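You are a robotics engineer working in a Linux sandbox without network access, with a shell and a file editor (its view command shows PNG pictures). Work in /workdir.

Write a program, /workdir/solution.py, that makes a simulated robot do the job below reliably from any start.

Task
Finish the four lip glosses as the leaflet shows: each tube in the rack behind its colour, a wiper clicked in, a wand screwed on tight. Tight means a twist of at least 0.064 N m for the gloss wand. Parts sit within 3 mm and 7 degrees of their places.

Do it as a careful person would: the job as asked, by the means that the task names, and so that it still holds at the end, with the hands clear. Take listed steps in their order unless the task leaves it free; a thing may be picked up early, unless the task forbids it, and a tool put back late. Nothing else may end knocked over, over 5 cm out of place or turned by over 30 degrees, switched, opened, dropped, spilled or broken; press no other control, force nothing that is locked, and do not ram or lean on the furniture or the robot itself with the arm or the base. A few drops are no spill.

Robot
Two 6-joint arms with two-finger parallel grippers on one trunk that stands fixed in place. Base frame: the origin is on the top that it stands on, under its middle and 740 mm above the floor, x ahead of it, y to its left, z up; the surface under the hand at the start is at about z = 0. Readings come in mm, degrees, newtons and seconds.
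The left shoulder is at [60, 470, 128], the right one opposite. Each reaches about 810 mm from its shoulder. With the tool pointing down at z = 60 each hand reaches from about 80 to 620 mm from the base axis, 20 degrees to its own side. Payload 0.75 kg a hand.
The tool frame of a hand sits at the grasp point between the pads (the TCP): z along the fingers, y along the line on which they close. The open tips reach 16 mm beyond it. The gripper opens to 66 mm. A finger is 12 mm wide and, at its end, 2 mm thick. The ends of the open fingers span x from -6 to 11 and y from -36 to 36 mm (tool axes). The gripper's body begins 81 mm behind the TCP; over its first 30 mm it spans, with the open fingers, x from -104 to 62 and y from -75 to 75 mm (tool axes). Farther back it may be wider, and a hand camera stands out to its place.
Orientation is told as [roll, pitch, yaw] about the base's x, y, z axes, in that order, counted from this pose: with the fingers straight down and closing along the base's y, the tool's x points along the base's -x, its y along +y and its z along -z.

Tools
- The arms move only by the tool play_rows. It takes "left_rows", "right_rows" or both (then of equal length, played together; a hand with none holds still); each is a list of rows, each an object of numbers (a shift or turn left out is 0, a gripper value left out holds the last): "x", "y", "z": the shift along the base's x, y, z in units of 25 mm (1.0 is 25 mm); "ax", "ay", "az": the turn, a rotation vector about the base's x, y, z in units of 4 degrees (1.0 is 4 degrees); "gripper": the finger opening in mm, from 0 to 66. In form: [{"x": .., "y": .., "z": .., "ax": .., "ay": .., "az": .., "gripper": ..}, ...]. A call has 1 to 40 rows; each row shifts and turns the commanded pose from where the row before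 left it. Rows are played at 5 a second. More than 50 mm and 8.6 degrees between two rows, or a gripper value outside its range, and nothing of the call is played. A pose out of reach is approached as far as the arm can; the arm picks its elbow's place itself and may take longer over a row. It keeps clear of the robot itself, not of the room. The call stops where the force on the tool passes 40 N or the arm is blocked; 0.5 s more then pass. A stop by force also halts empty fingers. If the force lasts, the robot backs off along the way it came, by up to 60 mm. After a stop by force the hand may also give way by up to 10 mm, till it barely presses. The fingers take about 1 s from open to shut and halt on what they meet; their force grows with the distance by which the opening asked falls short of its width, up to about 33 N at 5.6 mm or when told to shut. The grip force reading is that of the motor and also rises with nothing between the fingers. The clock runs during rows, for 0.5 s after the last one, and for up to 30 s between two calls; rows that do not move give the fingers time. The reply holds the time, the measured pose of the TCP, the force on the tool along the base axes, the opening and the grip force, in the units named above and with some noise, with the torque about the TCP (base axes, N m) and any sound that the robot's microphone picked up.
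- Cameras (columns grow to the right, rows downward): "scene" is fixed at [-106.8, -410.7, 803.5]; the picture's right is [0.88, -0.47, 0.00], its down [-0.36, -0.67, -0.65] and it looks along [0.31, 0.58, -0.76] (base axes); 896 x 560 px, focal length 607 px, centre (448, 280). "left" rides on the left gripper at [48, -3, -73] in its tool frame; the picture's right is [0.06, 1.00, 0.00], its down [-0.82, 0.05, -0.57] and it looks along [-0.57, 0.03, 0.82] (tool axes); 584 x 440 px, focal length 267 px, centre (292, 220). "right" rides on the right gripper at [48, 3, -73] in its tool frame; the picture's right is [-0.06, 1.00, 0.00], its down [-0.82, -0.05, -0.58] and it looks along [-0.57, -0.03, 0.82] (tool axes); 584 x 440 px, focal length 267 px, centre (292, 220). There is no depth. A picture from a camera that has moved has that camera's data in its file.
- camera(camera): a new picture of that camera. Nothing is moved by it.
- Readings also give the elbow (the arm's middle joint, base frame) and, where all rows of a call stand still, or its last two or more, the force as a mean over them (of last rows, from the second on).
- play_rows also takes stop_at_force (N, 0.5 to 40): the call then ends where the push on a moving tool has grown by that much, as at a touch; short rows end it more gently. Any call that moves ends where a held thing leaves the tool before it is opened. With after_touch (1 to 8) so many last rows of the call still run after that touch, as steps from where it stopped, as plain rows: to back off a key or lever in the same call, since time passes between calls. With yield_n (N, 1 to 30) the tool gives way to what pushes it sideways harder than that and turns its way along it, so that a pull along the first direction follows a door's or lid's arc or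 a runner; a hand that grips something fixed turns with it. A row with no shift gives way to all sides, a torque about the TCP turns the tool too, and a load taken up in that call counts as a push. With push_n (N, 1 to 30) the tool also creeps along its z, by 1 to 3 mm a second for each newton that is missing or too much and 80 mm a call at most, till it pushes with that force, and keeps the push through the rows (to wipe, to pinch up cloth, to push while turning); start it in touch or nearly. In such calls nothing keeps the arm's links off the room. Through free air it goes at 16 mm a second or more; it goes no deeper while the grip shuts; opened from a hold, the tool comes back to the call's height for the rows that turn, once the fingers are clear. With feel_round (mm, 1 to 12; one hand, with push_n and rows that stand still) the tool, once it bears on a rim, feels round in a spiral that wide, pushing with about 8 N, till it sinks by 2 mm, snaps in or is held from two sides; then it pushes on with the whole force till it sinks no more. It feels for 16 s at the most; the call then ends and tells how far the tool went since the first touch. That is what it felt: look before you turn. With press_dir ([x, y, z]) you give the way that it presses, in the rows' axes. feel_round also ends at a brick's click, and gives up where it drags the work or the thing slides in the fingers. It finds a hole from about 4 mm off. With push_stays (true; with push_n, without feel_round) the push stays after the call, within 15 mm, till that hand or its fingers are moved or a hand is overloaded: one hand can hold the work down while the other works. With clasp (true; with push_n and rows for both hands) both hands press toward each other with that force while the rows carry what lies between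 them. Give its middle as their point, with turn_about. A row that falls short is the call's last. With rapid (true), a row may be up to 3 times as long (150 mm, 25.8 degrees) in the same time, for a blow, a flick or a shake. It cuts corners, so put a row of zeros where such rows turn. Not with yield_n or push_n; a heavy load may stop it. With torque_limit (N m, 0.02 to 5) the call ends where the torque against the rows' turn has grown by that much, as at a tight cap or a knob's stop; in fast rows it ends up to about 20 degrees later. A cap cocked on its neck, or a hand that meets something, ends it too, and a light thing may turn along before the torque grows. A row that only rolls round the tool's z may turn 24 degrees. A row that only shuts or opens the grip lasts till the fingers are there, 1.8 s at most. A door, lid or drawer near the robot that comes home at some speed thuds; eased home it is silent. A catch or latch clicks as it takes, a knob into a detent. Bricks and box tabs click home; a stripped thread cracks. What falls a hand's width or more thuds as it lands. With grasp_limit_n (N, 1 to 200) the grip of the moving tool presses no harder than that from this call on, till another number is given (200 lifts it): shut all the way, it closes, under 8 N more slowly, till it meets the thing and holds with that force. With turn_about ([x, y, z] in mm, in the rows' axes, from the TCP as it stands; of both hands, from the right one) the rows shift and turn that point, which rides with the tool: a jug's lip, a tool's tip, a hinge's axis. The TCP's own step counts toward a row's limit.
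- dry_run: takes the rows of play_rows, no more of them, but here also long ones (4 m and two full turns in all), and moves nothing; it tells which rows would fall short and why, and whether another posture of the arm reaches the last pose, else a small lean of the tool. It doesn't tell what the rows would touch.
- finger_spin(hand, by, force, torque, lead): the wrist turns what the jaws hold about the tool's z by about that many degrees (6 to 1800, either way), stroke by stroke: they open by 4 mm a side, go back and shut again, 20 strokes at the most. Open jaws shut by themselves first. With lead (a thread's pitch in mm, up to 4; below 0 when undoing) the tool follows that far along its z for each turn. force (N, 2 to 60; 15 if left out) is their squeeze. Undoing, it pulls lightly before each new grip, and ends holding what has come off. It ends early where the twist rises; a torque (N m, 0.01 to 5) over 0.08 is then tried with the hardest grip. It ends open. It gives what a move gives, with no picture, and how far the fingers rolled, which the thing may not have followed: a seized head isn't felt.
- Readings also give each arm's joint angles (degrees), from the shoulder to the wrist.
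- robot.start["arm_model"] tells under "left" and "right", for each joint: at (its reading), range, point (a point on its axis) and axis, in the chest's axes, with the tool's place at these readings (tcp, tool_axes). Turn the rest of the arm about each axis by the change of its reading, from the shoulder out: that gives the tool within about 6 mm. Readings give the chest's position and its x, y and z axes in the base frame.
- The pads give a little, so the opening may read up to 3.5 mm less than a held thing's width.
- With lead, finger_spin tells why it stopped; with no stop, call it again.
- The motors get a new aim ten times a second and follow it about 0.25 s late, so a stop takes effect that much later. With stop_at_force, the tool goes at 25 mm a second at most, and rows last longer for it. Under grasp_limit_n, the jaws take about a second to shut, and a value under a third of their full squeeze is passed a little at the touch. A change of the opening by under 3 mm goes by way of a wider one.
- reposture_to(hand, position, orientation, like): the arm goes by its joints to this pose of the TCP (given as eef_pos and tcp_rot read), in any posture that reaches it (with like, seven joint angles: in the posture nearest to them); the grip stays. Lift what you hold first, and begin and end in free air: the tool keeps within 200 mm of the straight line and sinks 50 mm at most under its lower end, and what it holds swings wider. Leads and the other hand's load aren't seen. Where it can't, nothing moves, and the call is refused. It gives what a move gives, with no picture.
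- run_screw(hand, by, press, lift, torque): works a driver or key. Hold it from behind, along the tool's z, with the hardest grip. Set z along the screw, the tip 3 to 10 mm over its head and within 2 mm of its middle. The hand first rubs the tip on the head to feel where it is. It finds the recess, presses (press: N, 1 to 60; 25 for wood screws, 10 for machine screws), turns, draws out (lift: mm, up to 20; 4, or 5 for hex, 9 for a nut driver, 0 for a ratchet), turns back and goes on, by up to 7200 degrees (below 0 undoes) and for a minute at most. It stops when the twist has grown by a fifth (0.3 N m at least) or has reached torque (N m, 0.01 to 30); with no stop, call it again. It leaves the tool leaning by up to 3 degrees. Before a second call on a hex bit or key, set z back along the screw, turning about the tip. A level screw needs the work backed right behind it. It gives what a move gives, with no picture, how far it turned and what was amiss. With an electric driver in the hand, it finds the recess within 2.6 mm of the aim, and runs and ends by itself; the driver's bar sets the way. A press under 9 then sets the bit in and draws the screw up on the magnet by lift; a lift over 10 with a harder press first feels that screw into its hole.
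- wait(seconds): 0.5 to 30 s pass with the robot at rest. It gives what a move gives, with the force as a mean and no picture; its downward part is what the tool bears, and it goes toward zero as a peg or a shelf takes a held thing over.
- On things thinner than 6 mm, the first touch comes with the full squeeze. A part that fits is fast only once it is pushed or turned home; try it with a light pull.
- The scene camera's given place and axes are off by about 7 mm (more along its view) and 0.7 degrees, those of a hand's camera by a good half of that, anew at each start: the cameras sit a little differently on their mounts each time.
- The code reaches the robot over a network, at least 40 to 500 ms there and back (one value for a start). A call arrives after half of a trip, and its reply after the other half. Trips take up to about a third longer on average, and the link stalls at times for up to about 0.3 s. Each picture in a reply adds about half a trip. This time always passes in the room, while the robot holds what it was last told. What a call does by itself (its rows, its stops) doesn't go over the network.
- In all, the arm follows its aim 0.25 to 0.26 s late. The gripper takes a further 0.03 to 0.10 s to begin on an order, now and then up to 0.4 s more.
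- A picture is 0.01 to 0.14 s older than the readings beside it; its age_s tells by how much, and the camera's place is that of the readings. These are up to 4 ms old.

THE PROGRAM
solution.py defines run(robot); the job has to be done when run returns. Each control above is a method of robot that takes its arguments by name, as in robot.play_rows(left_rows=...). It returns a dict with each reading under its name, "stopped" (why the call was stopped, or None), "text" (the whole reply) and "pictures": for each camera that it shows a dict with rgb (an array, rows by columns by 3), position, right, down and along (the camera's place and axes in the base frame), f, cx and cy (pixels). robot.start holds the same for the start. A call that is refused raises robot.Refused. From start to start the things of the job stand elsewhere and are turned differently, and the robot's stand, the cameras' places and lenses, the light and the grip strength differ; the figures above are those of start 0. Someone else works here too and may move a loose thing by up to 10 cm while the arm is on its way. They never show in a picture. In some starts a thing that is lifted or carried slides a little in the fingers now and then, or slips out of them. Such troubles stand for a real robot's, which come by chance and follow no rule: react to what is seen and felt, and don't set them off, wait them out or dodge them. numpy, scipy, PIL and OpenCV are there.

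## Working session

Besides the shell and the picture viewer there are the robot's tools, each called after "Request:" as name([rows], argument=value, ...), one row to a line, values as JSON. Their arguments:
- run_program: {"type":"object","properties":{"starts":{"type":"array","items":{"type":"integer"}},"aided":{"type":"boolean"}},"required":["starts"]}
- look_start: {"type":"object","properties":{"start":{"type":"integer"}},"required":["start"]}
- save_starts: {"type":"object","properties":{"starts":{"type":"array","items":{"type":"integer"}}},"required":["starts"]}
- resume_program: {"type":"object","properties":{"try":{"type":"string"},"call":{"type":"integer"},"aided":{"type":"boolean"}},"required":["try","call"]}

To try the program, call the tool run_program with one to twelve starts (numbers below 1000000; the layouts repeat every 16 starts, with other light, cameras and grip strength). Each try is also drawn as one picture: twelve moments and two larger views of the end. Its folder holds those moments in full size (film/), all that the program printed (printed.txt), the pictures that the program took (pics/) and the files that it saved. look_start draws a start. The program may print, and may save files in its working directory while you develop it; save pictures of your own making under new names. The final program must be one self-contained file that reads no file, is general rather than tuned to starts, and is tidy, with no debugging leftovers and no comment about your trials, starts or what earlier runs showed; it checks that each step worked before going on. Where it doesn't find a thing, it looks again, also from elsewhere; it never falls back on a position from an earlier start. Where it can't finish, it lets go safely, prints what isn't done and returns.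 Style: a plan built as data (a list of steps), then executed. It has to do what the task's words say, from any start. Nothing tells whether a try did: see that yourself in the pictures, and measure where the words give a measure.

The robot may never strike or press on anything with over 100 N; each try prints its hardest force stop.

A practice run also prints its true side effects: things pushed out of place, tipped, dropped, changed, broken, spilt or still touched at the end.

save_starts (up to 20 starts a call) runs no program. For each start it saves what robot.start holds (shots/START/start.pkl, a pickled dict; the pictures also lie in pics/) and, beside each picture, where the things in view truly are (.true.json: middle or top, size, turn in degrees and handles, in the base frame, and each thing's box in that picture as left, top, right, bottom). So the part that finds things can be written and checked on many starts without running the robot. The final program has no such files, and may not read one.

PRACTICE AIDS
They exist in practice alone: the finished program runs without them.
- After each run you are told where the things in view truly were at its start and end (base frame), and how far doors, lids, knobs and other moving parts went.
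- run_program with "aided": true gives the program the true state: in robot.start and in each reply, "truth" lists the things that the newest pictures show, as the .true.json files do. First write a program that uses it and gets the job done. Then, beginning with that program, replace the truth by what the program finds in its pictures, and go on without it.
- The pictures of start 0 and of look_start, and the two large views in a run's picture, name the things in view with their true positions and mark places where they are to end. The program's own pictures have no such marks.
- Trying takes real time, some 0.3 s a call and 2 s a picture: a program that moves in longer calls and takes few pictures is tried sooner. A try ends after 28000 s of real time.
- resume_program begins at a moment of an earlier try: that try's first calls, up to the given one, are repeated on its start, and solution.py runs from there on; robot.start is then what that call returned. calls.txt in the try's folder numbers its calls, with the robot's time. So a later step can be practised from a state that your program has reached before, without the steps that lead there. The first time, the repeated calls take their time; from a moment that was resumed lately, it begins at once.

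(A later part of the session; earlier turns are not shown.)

View /tmp/ends0.png

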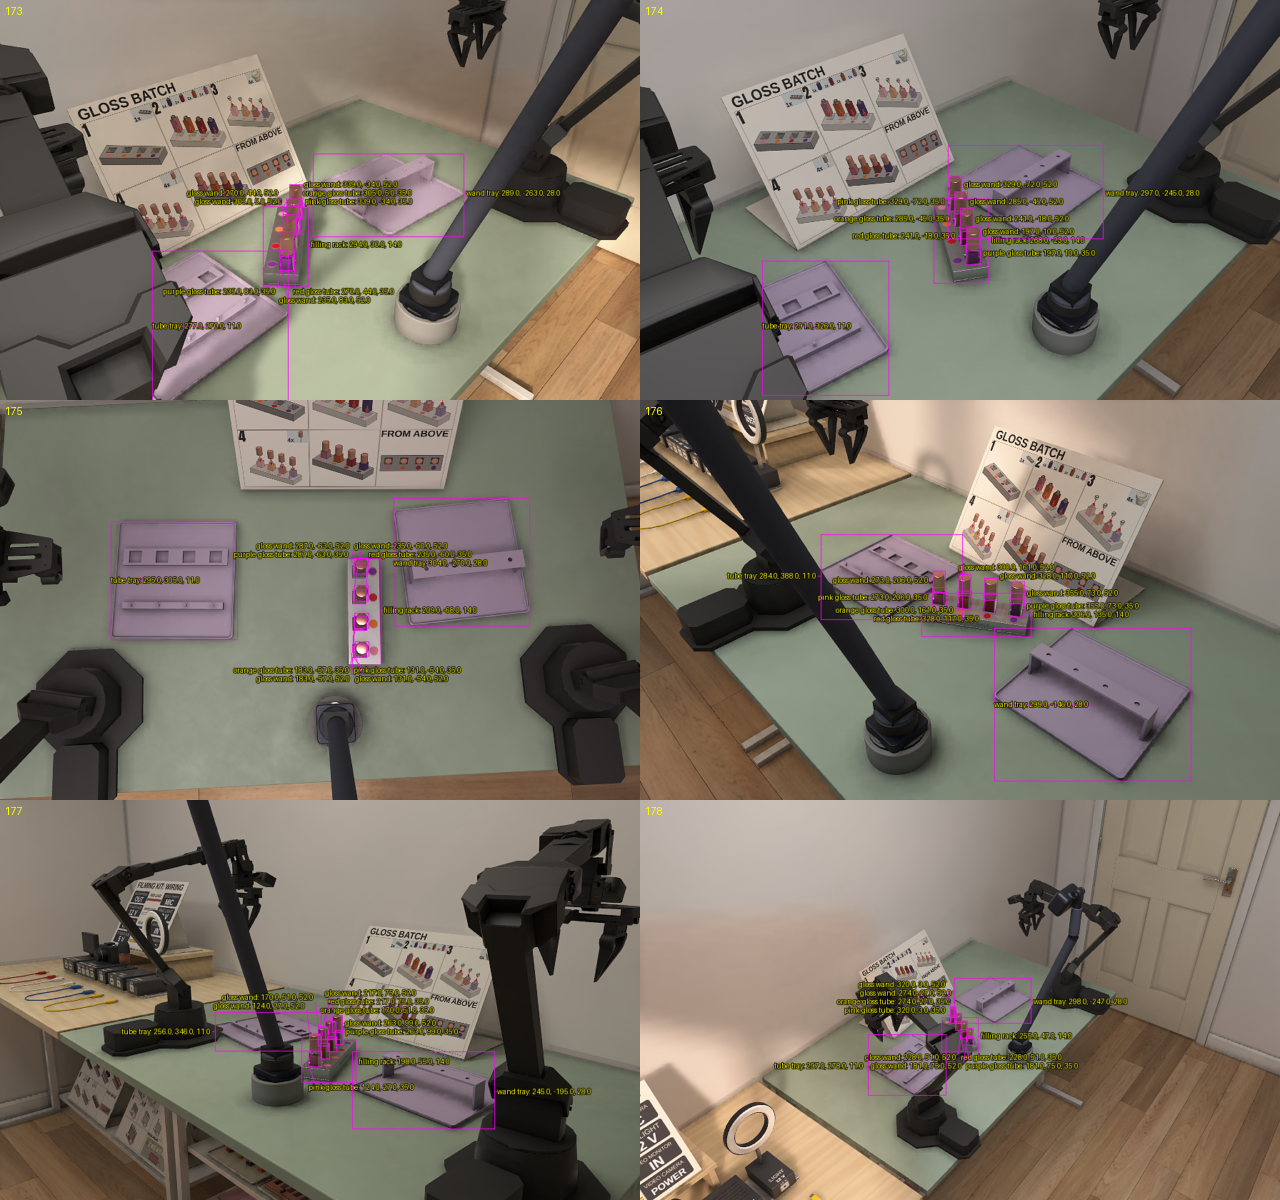

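View /tmp/ends1.png

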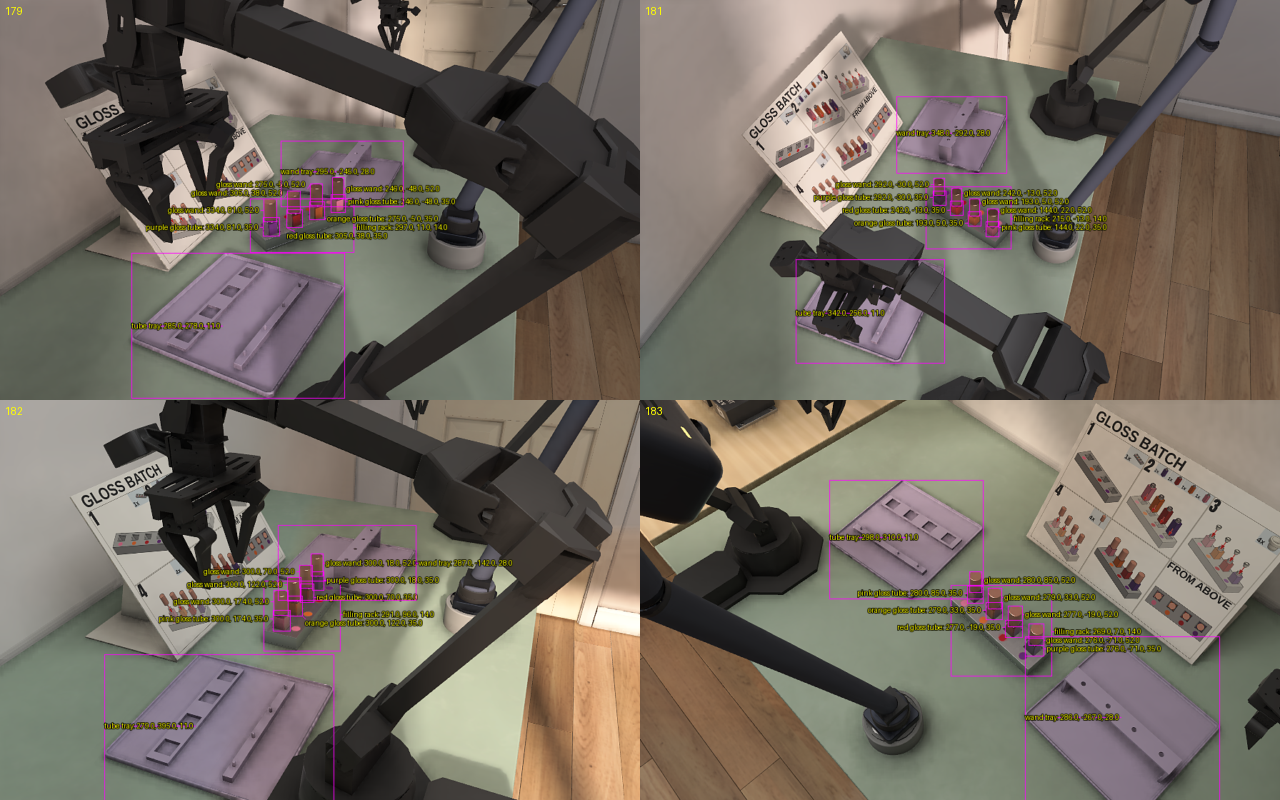

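```bash
cd /workdir; sed -n 1,560p solution.py
```

```text
"""Assemble four lip glosses: tubes into the rack, wipers into the tubes, wands screwed on.

Lengths are in mm, angles in degrees, places in the robot's base frame.
"""
import collections
import contextlib
import copy
import itertools
import operator

import cv2
import numpy as np
from scipy.spatial.transform import Rotation

UP = np.array([0.0, 0.0, 1.0])
FINGERS_DOWN = np.diag([-1.0, 1.0, -1.0])
by_cost, by_score = operator.itemgetter(0), operator.itemgetter(-1)


class Trouble(Exception):
    """A step did not work out; the text tells what was seen or felt."""


class NoWay(Trouble):
    """A hand cannot get to a pose, and has not set out."""


# ---------------------------------------------------------------- geometry

def turn(vector):
    return Rotation.from_rotvec(np.array(vector, float), degrees=True).as_matrix()


def turn_of(matrix):
    return Rotation.from_matrix(matrix).as_rotvec(degrees=True)


def about_z(angle):
    return turn([0, 0, angle])


def norm(vector):
    return np.linalg.norm(vector, axis=-1)


def unit(vector):
    return vector / (norm(vector)[..., None] + 1e-12)


def heading(vector):
    return np.degrees(np.arctan2(vector[1], vector[0]))


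def wrap(angle, period=360.0):
    return (angle + period / 2) % period - period / 2


def angle_between(a, b):
    return np.degrees(np.arccos(np.clip(unit(a) @ unit(b), -1, 1)))


def at_height(point, z):
    return np.array([point[0], point[1], z], float)


def hand_axes(facing, lean=0.0):
    """Tool axes with the camera looking toward `facing` and the fingers leaning that way."""
    return about_z(facing) @ turn([0, -lean, 0]) @ FINGERS_DOWN


def straightened(axes, lean):
    """Tool axes that are tipped toward fingers down until they lean by no more than this."""
    return turn(unit(np.cross(axes[:, 2], -UP)) * max(0, angle_between(axes[:, 2], -UP) - lean)) @ axes


class Pose:
    """A place and a set of axes."""

    def __init__(self, place, axes=None):
        self.place = np.array(place, float)
        self.axes = np.eye(3) if axes is None else np.array(axes, float)

    def __matmul__(self, other):
        return Pose(self.outer(other.place), self.axes @ other.axes)

    @property
    def axis(self):
        return self.axes[:, 2]

    def inverse(self):
        return Pose(-self.place @ self.axes, self.axes.T)

    def outer(self, points):
        return np.asarray(points, float) @ self.axes.T + self.place

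    def inner(self, points):
        return (np.asarray(points, float) - self.place) @ self.axes

    def shifted(self, shift):
        return Pose(self.place + shift, self.axes)

    def spun(self, angle):
        return Pose(self.place, self.axes @ about_z(angle))

    def nudged(self, change):
        return Pose(self.place + change[:3], turn(change[3:]) @ self.axes)

    def change_to(self, other):
        return np.r_[other.place - self.place, turn_of(other.axes @ self.axes.T)]


def stack(poses):
    """Many poses as one, for the kinematics."""
    return Pose([pose.place for pose in poses], [pose.axes for pose in poses])


def ring(radius, *heights):
    angles = np.linspace(0, 2 * np.pi, 32, endpoint=False)
    return np.array([[radius * np.cos(a), radius * np.sin(a), z] for z in heights for a in angles])


def box(xs, ys, zs):
    return np.array(list(itertools.product(xs, ys, zs)), float)


def block(xs, ys, zs, rounded=False):
    """A box, or the upright cylinder within it: the pose of its middle, its half sizes, and which it is."""
    spans = np.array([xs, ys, zs], float)
    return Pose(spans.mean(1)), np.ptp(spans, axis=1) / 2, rounded


def rod(radius, zs, x=0.0, y=0.0):
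    return block((x - radius, x + radius), (y - radius, y + radius), zs, True)


def placed(blocks, pose):
    return [(pose @ middle, half, rounded) for middle, half, rounded in blocks]


class Solids:
    """Blocks that stand in the way of a hand or of a line of sight."""

    def __init__(self, blocks):
        poses, halves, rounded = zip(*blocks)
        self.halves, self.rounded = np.array(halves, np.float32).T, np.array(rounded)
        self.axes = np.array([pose.axes for pose in poses], np.float32).transpose(1, 2, 0).reshape(3, -1)
        self.origins = np.array([pose.inverse().place for pose in poses], np.float32).T

    def inner(self, points):
        flat = np.asarray(points, np.float32).reshape(-1, 3) @ self.axes
        return flat.reshape(np.shape(points)[:-1] + self.origins.shape) + self.origins

    def distance(self, points):
        """From each point to the nearest block; below zero inside one."""
        spans = np.abs(self.inner(points))
        spans[..., 0, self.rounded] = np.hypot(spans[..., 0, self.rounded], spans[..., 1, self.rounded])
        spans[..., 1, self.rounded] = 0
        beyond = spans - self.halves
        return (np.sqrt((np.maximum(beyond, 0) ** 2).sum(-2)) + np.minimum(beyond.max(-2), 0)).min(-1)

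    def hide(self, eye, points):
        """Whether a block lies between the eye and each point, by more than a graze."""
        start = self.inner(eye)
        way = self.inner(points + 3 * unit(eye - points)) - start + 1e-4
        first, second = (-self.halves - start) / way, (self.halves - start) / way
        enters, leaves = np.minimum(first, second).max(-2), np.maximum(first, second).min(-2)
        return ((enters < leaves) & (enters < 1) & (leaves > 0)).any(-1)


# ---------------------------------------------------------------- arms

JOINTS = [0, 1, 3, 4, 5, 6]
LINKS = np.array([[0, 0, 0], [59.5, 0, 300], [0, 0, 200], [0, 0, 100], [0, 0, 104.8], [0, 0, 95]])
LAG = np.array([0.26, 0.48, 0.38, 0.12, 0.05, 0.18])      # by which a joint trails its command
MOUNTS = {"left": Pose([48, -2.87, -73], turn([-28.11, -26.48, 83.59])),
          "right": Pose([48, 2.87, -73], turn([-26.86, -28.55, 90.17]))}
OFFSET, SAG, BASE, LENS = slice(0, 6), slice(6, 8), slice(8, 10), slice(10, 16)
SPREAD = np.array([3, 3, 3, 3, 3, 3, 0.25, 0.25, 0.5, 0.5, 4, 4, 4, 0.4, 0.4, 0.4])
OPEN = 66.0
STRETCHED, FOLDED = 24.0, 158.0      # the least and the most bend of the elbow at which the arm is used


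def eased(steps):
    """Shares of a way, in at least so many steps, that start and end gently."""
    t = np.linspace(0, 1, int(np.nan_to_num(steps) * 1.3) + 3)[1:]
    return (t + t * t * (3 - 2 * t)) / 2


class Chain:
    """The kinematics of one arm: waist, shoulder, elbow, and a wrist whose three axes meet in a point."""

    def __init__(self, model, chest):
        self.shoulder = np.array(model["point"][1]) + chest
        self.limits = np.array(model["range"])[JOINTS] + [4, -4]
        self.limits[3:5] = [-150, 150], [15, self.limits[4, 1]]      # well clear of a flip of the wrist
        self.limits[2, 1] = min(self.limits[2, 1], FOLDED)
        self.sense = np.sign(model["axis"][0][2])
        self.axes = np.array([[0, 0, self.sense], [0, 1, 0]])[[0, 1, 1, 0, 1, 0]]
        self.cross = np.cross(np.eye(3), self.axes[:, None])

    def forward(self, q):
        """Tool place, tool axes, joint points and joint axes, for one posture or a stack of them."""
        angles = np.radians(q)[..., None, None]
        turns = np.eye(3) + np.sin(angles) * self.cross + (1 - np.cos(angles)) * (self.cross @ self.cross)
        frame = np.broadcast_to(np.eye(3), turns.shape[:-3] + (3, 3))
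        place, points, axes = self.shoulder + frame @ np.zeros(3), [], []
        for j in range(6):
            points.append(place)
            axes.append(frame @ self.axes[j])
            frame = frame @ turns[..., j, :, :]
            place = place + frame @ LINKS[j]
        return place, frame, np.stack(points, -2), np.stack(axes, -2)

    def pose(self, q):
        return Pose(*self.forward(q)[:2])

    def inverse(self, place, axes):
        """The elbow-up joint angles for a tool pose or a stack of them; not numbers where it is too far."""
        reach = place - axes @ LINKS[4:].sum(0) - self.shoulder
        upper, fore = norm(LINKS[1]), norm(LINKS[2] + LINKS[3])
        crank, waist = np.arctan2(LINKS[1, 0], LINKS[1, 2]), np.arctan2(reach[..., 1], reach[..., 0])
        cosine = (norm(reach) ** 2 - upper ** 2 - fore ** 2) / (2 * upper * fore)
        bend = np.arccos(np.where(np.abs(cosine) < 1, cosine, np.nan))
        rise = np.arctan2(norm(reach[..., :2]), reach[..., 2]) - np.arctan2(np.sin(bend), upper / fore + cosine)
        forearm = Rotation.from_euler("ZY", np.stack([waist, np.nan_to_num(rise + bend)], -1)).as_matrix()
        rest = np.swapaxes(forearm, -1, -2) @ axes
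        twist, roll = np.arctan2(rest[..., 1, 2], rest[..., 0, 2]), np.arctan2(rest[..., 2, 1], -rest[..., 2, 0])
        angles = [waist, rise - crank, bend + crank, twist, np.arccos(np.clip(rest[..., 2, 2], -1, 1)), roll]
        return np.degrees(np.stack(angles, -1)) * self.axes.sum(1)

    def allows(self, q):
        return np.all((q > self.limits[:, 0]) & (q < self.limits[:, 1]), -1) & (q[..., 2] > STRETCHED)

    def aim(self, q):
        """The pose to command for a posture: the soft joints hang below their command under the arm's weight."""
        place, _, points, axes = self.forward(q)
        elbow, wrist, tool = ((axes * np.cross(point - points, UP)).sum(1) for point in (points[2], points[4], place))
        droop = np.array([0, 1.02 * elbow[1] + 0.58 * wrist[1], 0.77 * wrist[2], 0.9 * tool[3], 0.9 * tool[4], 0])
        return self.pose(q + droop / 400)

    def jacobian(self, q, point):
        """How a point that rides on the tool shifts and turns with each joint."""
        place, frame, points, axes = self.forward(q)
        shifts = np.radians(np.cross(axes, place + frame @ np.array(point, float) - points))
        return np.vstack([shifts.T, axes.T])


class Arm:
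    """One arm: where it truly is, given its readings and the calibration, and how to move it."""

    def __init__(self, robot, name):
        self.robot, self.name = robot, name
        self.side = 1 if name == "left" else -1
        self.chain = Chain(robot.start["arm_model"][name], np.array(robot.start["chest position"]).round())
        self.shoulder = self.chain.shoulder
        self.errors = np.zeros(len(SPREAD))
        self.lead = np.zeros(6)
        self.mat_colours = []
        self.snaps = 0
        self.load = None      # the part in the fingers, with its pose in the tool's axes
        self.read(robot.start)
        self.picture_bias = self.tool_in(robot.start["pictures"][name]).place - self.reading.place

    def read(self, reply):
        angles = Rotation.from_euler("xyz", reply[self.name + "_tcp_rot"], degrees=True)
        self.reading = Pose(reply[self.name + "_eef_pos"], angles.as_matrix() @ FINGERS_DOWN)
        self.q = self.chain.inverse(self.reading.place, self.reading.axes)
        self.width, self.force = reply[self.name + "_width"], reply[self.name + "_contact_force"]

    def hear(self, reply):
        self.snaps += "snap" in str(reply.get("heard"))
        return reply

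    def tool_in(self, picture):
        axes = Rotation.from_matrix(np.array([picture["right"], picture["down"], picture["along"]]).T)
        return Pose(picture["position"], axes.as_matrix()) @ MOUNTS[self.name].inverse()

    def look(self):
        picture = self.hear(self.robot.camera(camera=self.name))["pictures"][self.name]
        tool = self.tool_in(picture)
        return View(self, self.chain.inverse(tool.place - self.picture_bias, tool.axes), picture)

    def joint_errors(self, q, errors):
        """What the joints truly have beyond their readings: fixed offsets and a sag under weight."""
        points = self.chain.forward(q)[2]
        outward = unit((points[..., 4, :] - points[..., 1, :]) * [1, 1, 0])[..., None, :]
        levers = ((points[..., 5:6, :] - points[..., 1:3, :]) * outward).sum(-1) / 400
        sag = np.zeros(np.shape(q))
        sag[..., 1:3] = errors[SAG] * levers
        return errors[OFFSET] + sag

    def tool_at(self, q, errors):
        place, axes = self.chain.forward(q + self.joint_errors(q, errors))[:2]
        return place + np.r_[errors[BASE], 0], axes

    def mount(self, errors=None):
        return MOUNTS[self.name].nudged((self.errors if errors is None else errors)[LENS])

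    def pose(self, q=None):
        return Pose(*self.tool_at(self.q if q is None else q, self.errors))

    def joints_for(self, goal):
        """The readings at which the tool is truly at the goal, or at each of a stack of goals."""
        q = self.chain.inverse(goal.place - np.r_[self.errors[BASE], 0], goal.axes)
        return q - self.joint_errors(q - self.errors[OFFSET], self.errors)

    def call(self, rows, **options):
        reply = self.hear(self.robot.play_rows(**{self.name + "_rows": rows}, **options))
        self.read(reply)
        return reply["stopped"]

    def play(self, path, width=None, touching=False, **options):
        """Lead the joints along a path of readings, each commanded ahead by its lag. Tells why it stopped.

        What a move falls short by is made up in the next one, unless the tool may be touching something.
        """
        if not np.isfinite(path).all():
            raise Trouble(f"the {self.name} arm does not reach that far")
        start, last, lead = self.q, self.q, self.lead
        command, rows = self.chain.aim(start + lead), []
        for q in path:
            lead = np.where(np.abs(q - last) > 0.02, np.sign(q - last) * LAG, np.clip(lead, -0.6 * LAG, 0.6 * LAG))
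            target = self.chain.aim(q + lead)
            change = command.change_to(target)
            pieces = int(max(norm(change[:3]) / 48, norm(change[3:]) / 8.4)) + 1
            row = dict(zip(("x", "y", "z", "ax", "ay", "az"), (change / [25, 25, 25, 4, 4, 4] / pieces).tolist()))
            if width is not None:
                row["gripper"] = float(width)
            rows += [row] * pieces
            command, last = target, q
        rows.append({"x": 0.0})
        for i in range(0, len(rows), 40):
            stopped = self.call(rows[i:i + 40], **options)
            if stopped:
                self.lead = np.zeros(6)
                return stopped
        moved = ((self.q - start) * np.sign(lead) > 0.3) & (np.abs(lead) == LAG)
        trailing = last + lead - self.q
        self.lead = trailing if touching else np.where(moved, lead, np.clip(trailing, -LAG, LAG))
        return None

    def follow(self, path, width=None, touching=False):
        stopped = self.play(path, width, touching)
        if stopped:
            raise Trouble(f"the {self.name} arm was stopped: {stopped}")

    def line(self, q, goal, step=30.0):
        """A path that takes the tool straight from a posture to the goal."""
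        start = self.pose(q)
        change = start.change_to(goal)
        shares = eased(max(norm(change[:3]) / step, norm(change[3:]) / 6))
        return np.array([self.joints_for(start.nudged(share * change)) for share in shares])

    def sweep(self, q, end):
        """A path on which all joints turn evenly from one posture to another."""
        apart = self.pose(q).change_to(self.pose(end))
        return q + np.outer(eased(max(norm(apart[:3]) / 40, np.abs(end - q).max() / 7)), end - q)

    def go(self, goal, step=30.0, width=None):
        self.follow(self.line(self.q, goal, step), width)

    def miss(self, goal, point):
        pose = self.pose()
        return np.r_[goal.outer(point) - pose.outer(point), pose.change_to(goal)[3:]]

    def settle(self, goal, point, across=0.7, height=1.0, angle=1.5, tries=8):
        """Work a point of the tool onto its goal, by the readings, or until it stands on something."""
        tolerance = np.array([across, height, angle])
        for _ in range(tries):
            step, miss = self.joints_for(goal) - self.q, self.miss(goal, point)
            if np.all([norm(miss[:2]), abs(miss[2]), norm(miss[3:])] < tolerance) or miss[2] < 0 < self.force[2] - 10:
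                break
            if norm(miss[:3]) < 2.5 and norm(miss[3:]) < angle:
                step = self.trim(miss, point, np.repeat(tolerance, [2, 1, 3]))
            self.follow(self.q + np.outer(eased(norm(miss[:3]) / 8), step))

    def trim(self, miss, point, tolerance):
        """The joint step for a last small miss: few joints, and none turned back without need."""
        jacobian = self.chain.jacobian(self.q + self.errors[OFFSET], point) / tolerance[:, None]
        wanted, best = miss / tolerance, (np.inf, None)
        for used in list(itertools.product((False, True), repeat=6))[1:]:
            used, step = np.array(used), np.zeros(6)
            step[used] = np.linalg.lstsq(jacobian[:, used], wanted, rcond=None)[0]
            scatter = (0.03 + 0.06 * np.abs(np.sign(step) * LAG - self.lead)) * used
            cost = norm(jacobian @ step - wanted) ** 2 + ((jacobian * scatter) ** 2).sum()
            if cost < best[0]:
                best = (cost, step)
        return best[1]

    def grip(self, width, squeeze=200):
        self.call([{"gripper": float(width)}, {"x": 0.0}], grasp_limit_n=squeeze)
        return self.width


# ---------------------------------------------------------------- pictures

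MAT = np.array([116, 130, 116], np.float32)      # pictures are balanced to give the mat this colour


def light(rgb):
    return rgb[..., 1]


def dark(rgb):
    return -rgb[..., 1]


def green(rgb):
    return rgb[..., 1] - (rgb[..., 0] + rgb[..., 2]) / 2


def not_green(rgb):
    return -green(rgb)


def copper(rgb):
    return rgb[..., 0] - rgb[..., 2] + np.maximum(rgb[..., 1] - 200, 0)


def vivid(rgb):
    return np.maximum(rgb[..., 0], rgb[..., 2]) - rgb[..., 1]


def any_colour(rgb):
    """Every change of colour counts as an edge."""
    return rgb


def share(channel, rgb):
    """A colour channel as a share of the brightness, so that shade does not change it."""
    return channel(rgb) / (rgb.max(-1) + 15)


def finger(width, side, back):
    """Corners of a finger in tool axes, from its tip to `back` mm behind it."""
    tip = np.array([[8.3, -0.17, 16.07], [-1.38, -0.17, 16.07], [8.3, 1.91, 16.07], [-1.38, 1.91, 16.07]])
    taper = np.array([[0.202, 0.1, -1], [-0.359, 0.1, -1], [0.202, 0.434, -1], [-0.359, 0.434, -1]])
    return (np.vstack([tip, tip + back * taper]) + [0, width / 2, 0]) * [1, side, 1]


class View:
    """A picture of a hand's camera, with the joint readings at which it was taken."""

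    def __init__(self, arm, q, picture):
        self.arm, self.q, self.width = arm, q, arm.width
        self.focal, self.middle = picture["f"], np.array([picture["cx"], picture["cy"]]) - 0.5
        rgb = picture["rgb"].astype(np.float32)
        few = rgb[::4, ::4].reshape(-1, 3)
        mat = few[(share(green, few) > 0.035) & (light(few) > 60)]
        if len(mat) > 500:
            arm.mat_colours.append(np.median(mat, 0))
        glare = np.clip((rgb.min(-1, keepdims=True) - 215) / 40, 0, 1)
        self.rgb = rgb * (MAT / np.median(arm.mat_colours or [MAT], 0)).astype(np.float32) * (1 - glare) + 255 * glare
        self.errors = None
        self.aim()

    def aim(self):
        """Bring the camera's pose, and what the fingers hide, up to date with the calibration."""
        if self.errors is self.arm.errors:
            return
        self.errors, self.tool = self.arm.errors, self.arm.pose(self.q)
        self.camera = self.tool @ self.arm.mount()
        self.hidden = np.zeros(self.rgb.shape[:2], np.uint8)
        for side in (1, -1):
            knuckle = box((-45, 19), side * (self.width / 2 + np.array([8, 90])), (-30, -45))
            for solid in (finger(self.width, side, 66), knuckle):
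                self.hidden |= self.silhouette(self.tool.outer(solid))
        self.hidden = cv2.dilate(self.hidden, np.ones((7, 7)))

    def pixels(self, points):
        seen = self.camera.inner(points)
        return seen[..., :2] / np.maximum(seen[..., 2:], 5) * self.focal + self.middle

    def rays(self, pixels):
        slopes = (np.asarray(pixels, float) - self.middle) / self.focal
        return unit(np.concatenate([slopes, np.ones_like(slopes[..., :1])], -1) @ self.camera.axes.T)

    def hit(self, pixels, z):
        """Where the rays through these pixels meet the level z."""
        rays = self.rays(pixels)
        return self.camera.place + rays * (z - self.camera.place[2]) / np.minimum(rays[..., 2:], -0.05)

    def sample(self, pixels, image=None):
        image = self.rgb if image is None else image
        grid = np.reshape(pixels, (-1, np.shape(pixels)[-2], 2)).astype(np.float32)
        values = cv2.remap(image, grid, None, cv2.INTER_LINEAR, borderMode=cv2.BORDER_REPLICATE)
        return values.reshape(np.shape(pixels)[:-1] + image.shape[2:])

    def shows(self, pixels, margin=3, fingers=True):
        inside = np.all((pixels > margin) & (pixels < np.array(self.rgb.shape[1::-1]) - 1 - margin), -1)
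        return inside & (self.sample(pixels, self.hidden) == 0) if fingers else inside

    def silhouette(self, points):
        hull = cv2.convexHull(np.clip(self.pixels(points) * 16, -1e5, 1e5).round().astype(np.int32))
        return cv2.fillConvexPoly(np.zeros(self.rgb.shape[:2], np.uint8), hull, 1, shift=4)

    def outline(self, points):
        """Points round the outline of a convex solid, and the outward directions there in the picture."""
        pixels = self.pixels(points)
        first = cv2.convexHull(pixels.astype(np.float32), returnPoints=False)[:, 0]
        second = np.roll(first, -1)
        sides = pixels[second] - pixels[first]
        ends = np.r_[0, np.cumsum(norm(sides))]
        marks = np.linspace(0, ends[-1], int(np.clip(ends[-1] / 2.5, 16, 120)), endpoint=False)
        side, part = np.divmod(np.interp(marks, ends, np.arange(len(ends))), 1)
        side = side.astype(int) % len(first)
        along = points[first][side] + part[:, None] * (points[second] - points[first])[side]
        return along, unit(sides[side]) @ [[0, -1], [1, 0]]

    def edges(self, pixels, normals, channel, reach):
        """Seek, along each normal, the step by which the channel falls outward. Gives offsets and sizes."""
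        offsets = np.arange(-reach - 1.5, reach + 1.6, 0.5)
        lines = pixels[:, None] + normals[:, None] * offsets[:, None]
        beside = (normals @ [[0, 0.8], [-0.8, 0]])[:, None]
        profile = channel(self.sample(lines - beside) + self.sample(lines) + self.sample(lines + beside)) / 3
        fall = profile[:, :-2] - profile[:, 2:]
        fall = cv2.GaussianBlur(fall, (5, 1), 1.0)
        if fall.ndim == 3:
            fall = norm(fall) / 2
        before, here, after = fall[:, :-2], fall[:, 1:-1], fall[:, 2:]
        peaks = here * (here >= before) * (here >= after) * np.exp(-(offsets[2:-2] / (1.2 * reach)) ** 2)
        best = np.arange(len(pixels)), peaks.argmax(1)
        bend = np.minimum(before - 2 * here + after, -1e-6)[best]
        offset = offsets[2:-2][best[1]] + 0.25 * np.clip((before - after)[best] / bend, -2, 2)
        return offset, np.where(peaks[best] > 0, here[best], 0)

    def trace(self, shape, pose, reach, screens=None, fingers=True):
        """Match a shape's outlines with edges: its points, their edges' pixels, normals and strengths, a count."""
        pieces = []
        for solid, channel in shape:
            thick, face = np.ptp(solid[:, 2]) > 0, pose.axis * (-1 if solid[0, 2] < 0 else 1)
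            if thick or unit(self.camera.place - pose.place) @ face > 0.2:
                points, normals = self.outline(pose.outer(solid))
                pieces.append((points, self.pixels(points), normals, channel, thick))
        found, framed, count = [np.zeros((0, 8))], 0, 0
        for points, pixels, normals, channel, thick in pieces:
            shown = self.shows(pixels, fingers=fingers)
            for _, rim, outward, _, covers in pieces:
                if thick and covers and rim is not pixels:
                    shown &= ((pixels[:, None] - rim) * outward).sum(-1).max(1) > 1
            framed += shown.sum()
            if screens:
                shown &= ~screens.hide(self.camera.place, points)
            offset, size = self.edges(pixels, normals, channel, reach)
            good = shown & (size > 1.5)
            found.append(np.c_[pose.inner(points), pixels + normals * offset[:, None], normals, size][good])
            count += shown.sum()
        found, count = np.vstack(found), max(count, 0.4 * framed)      # a glimpse of an outline proves little
        return found[:, :3], found[:, 3:5], found[:, 5:7], np.minimum(found[:, 7] / 7, 1), count


def fit(views, shape, guess, spread, reaches=(6, 4, 2.5, 2), screens=None, fingers=True):
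    """Fit a shape's pose to pictures. `spread` tells how far it may shift and turn in its own axes.

    Gives the pose and the share of the outline that lies on edges.
    """
    spread, change, pose = np.array(spread, float), np.zeros(6), guess
    for reach in reaches:
        traces = [view.trace(shape, pose, reach, screens, fingers) for view in views]
        strengths = np.concatenate([trace[3] for trace in traces])
```

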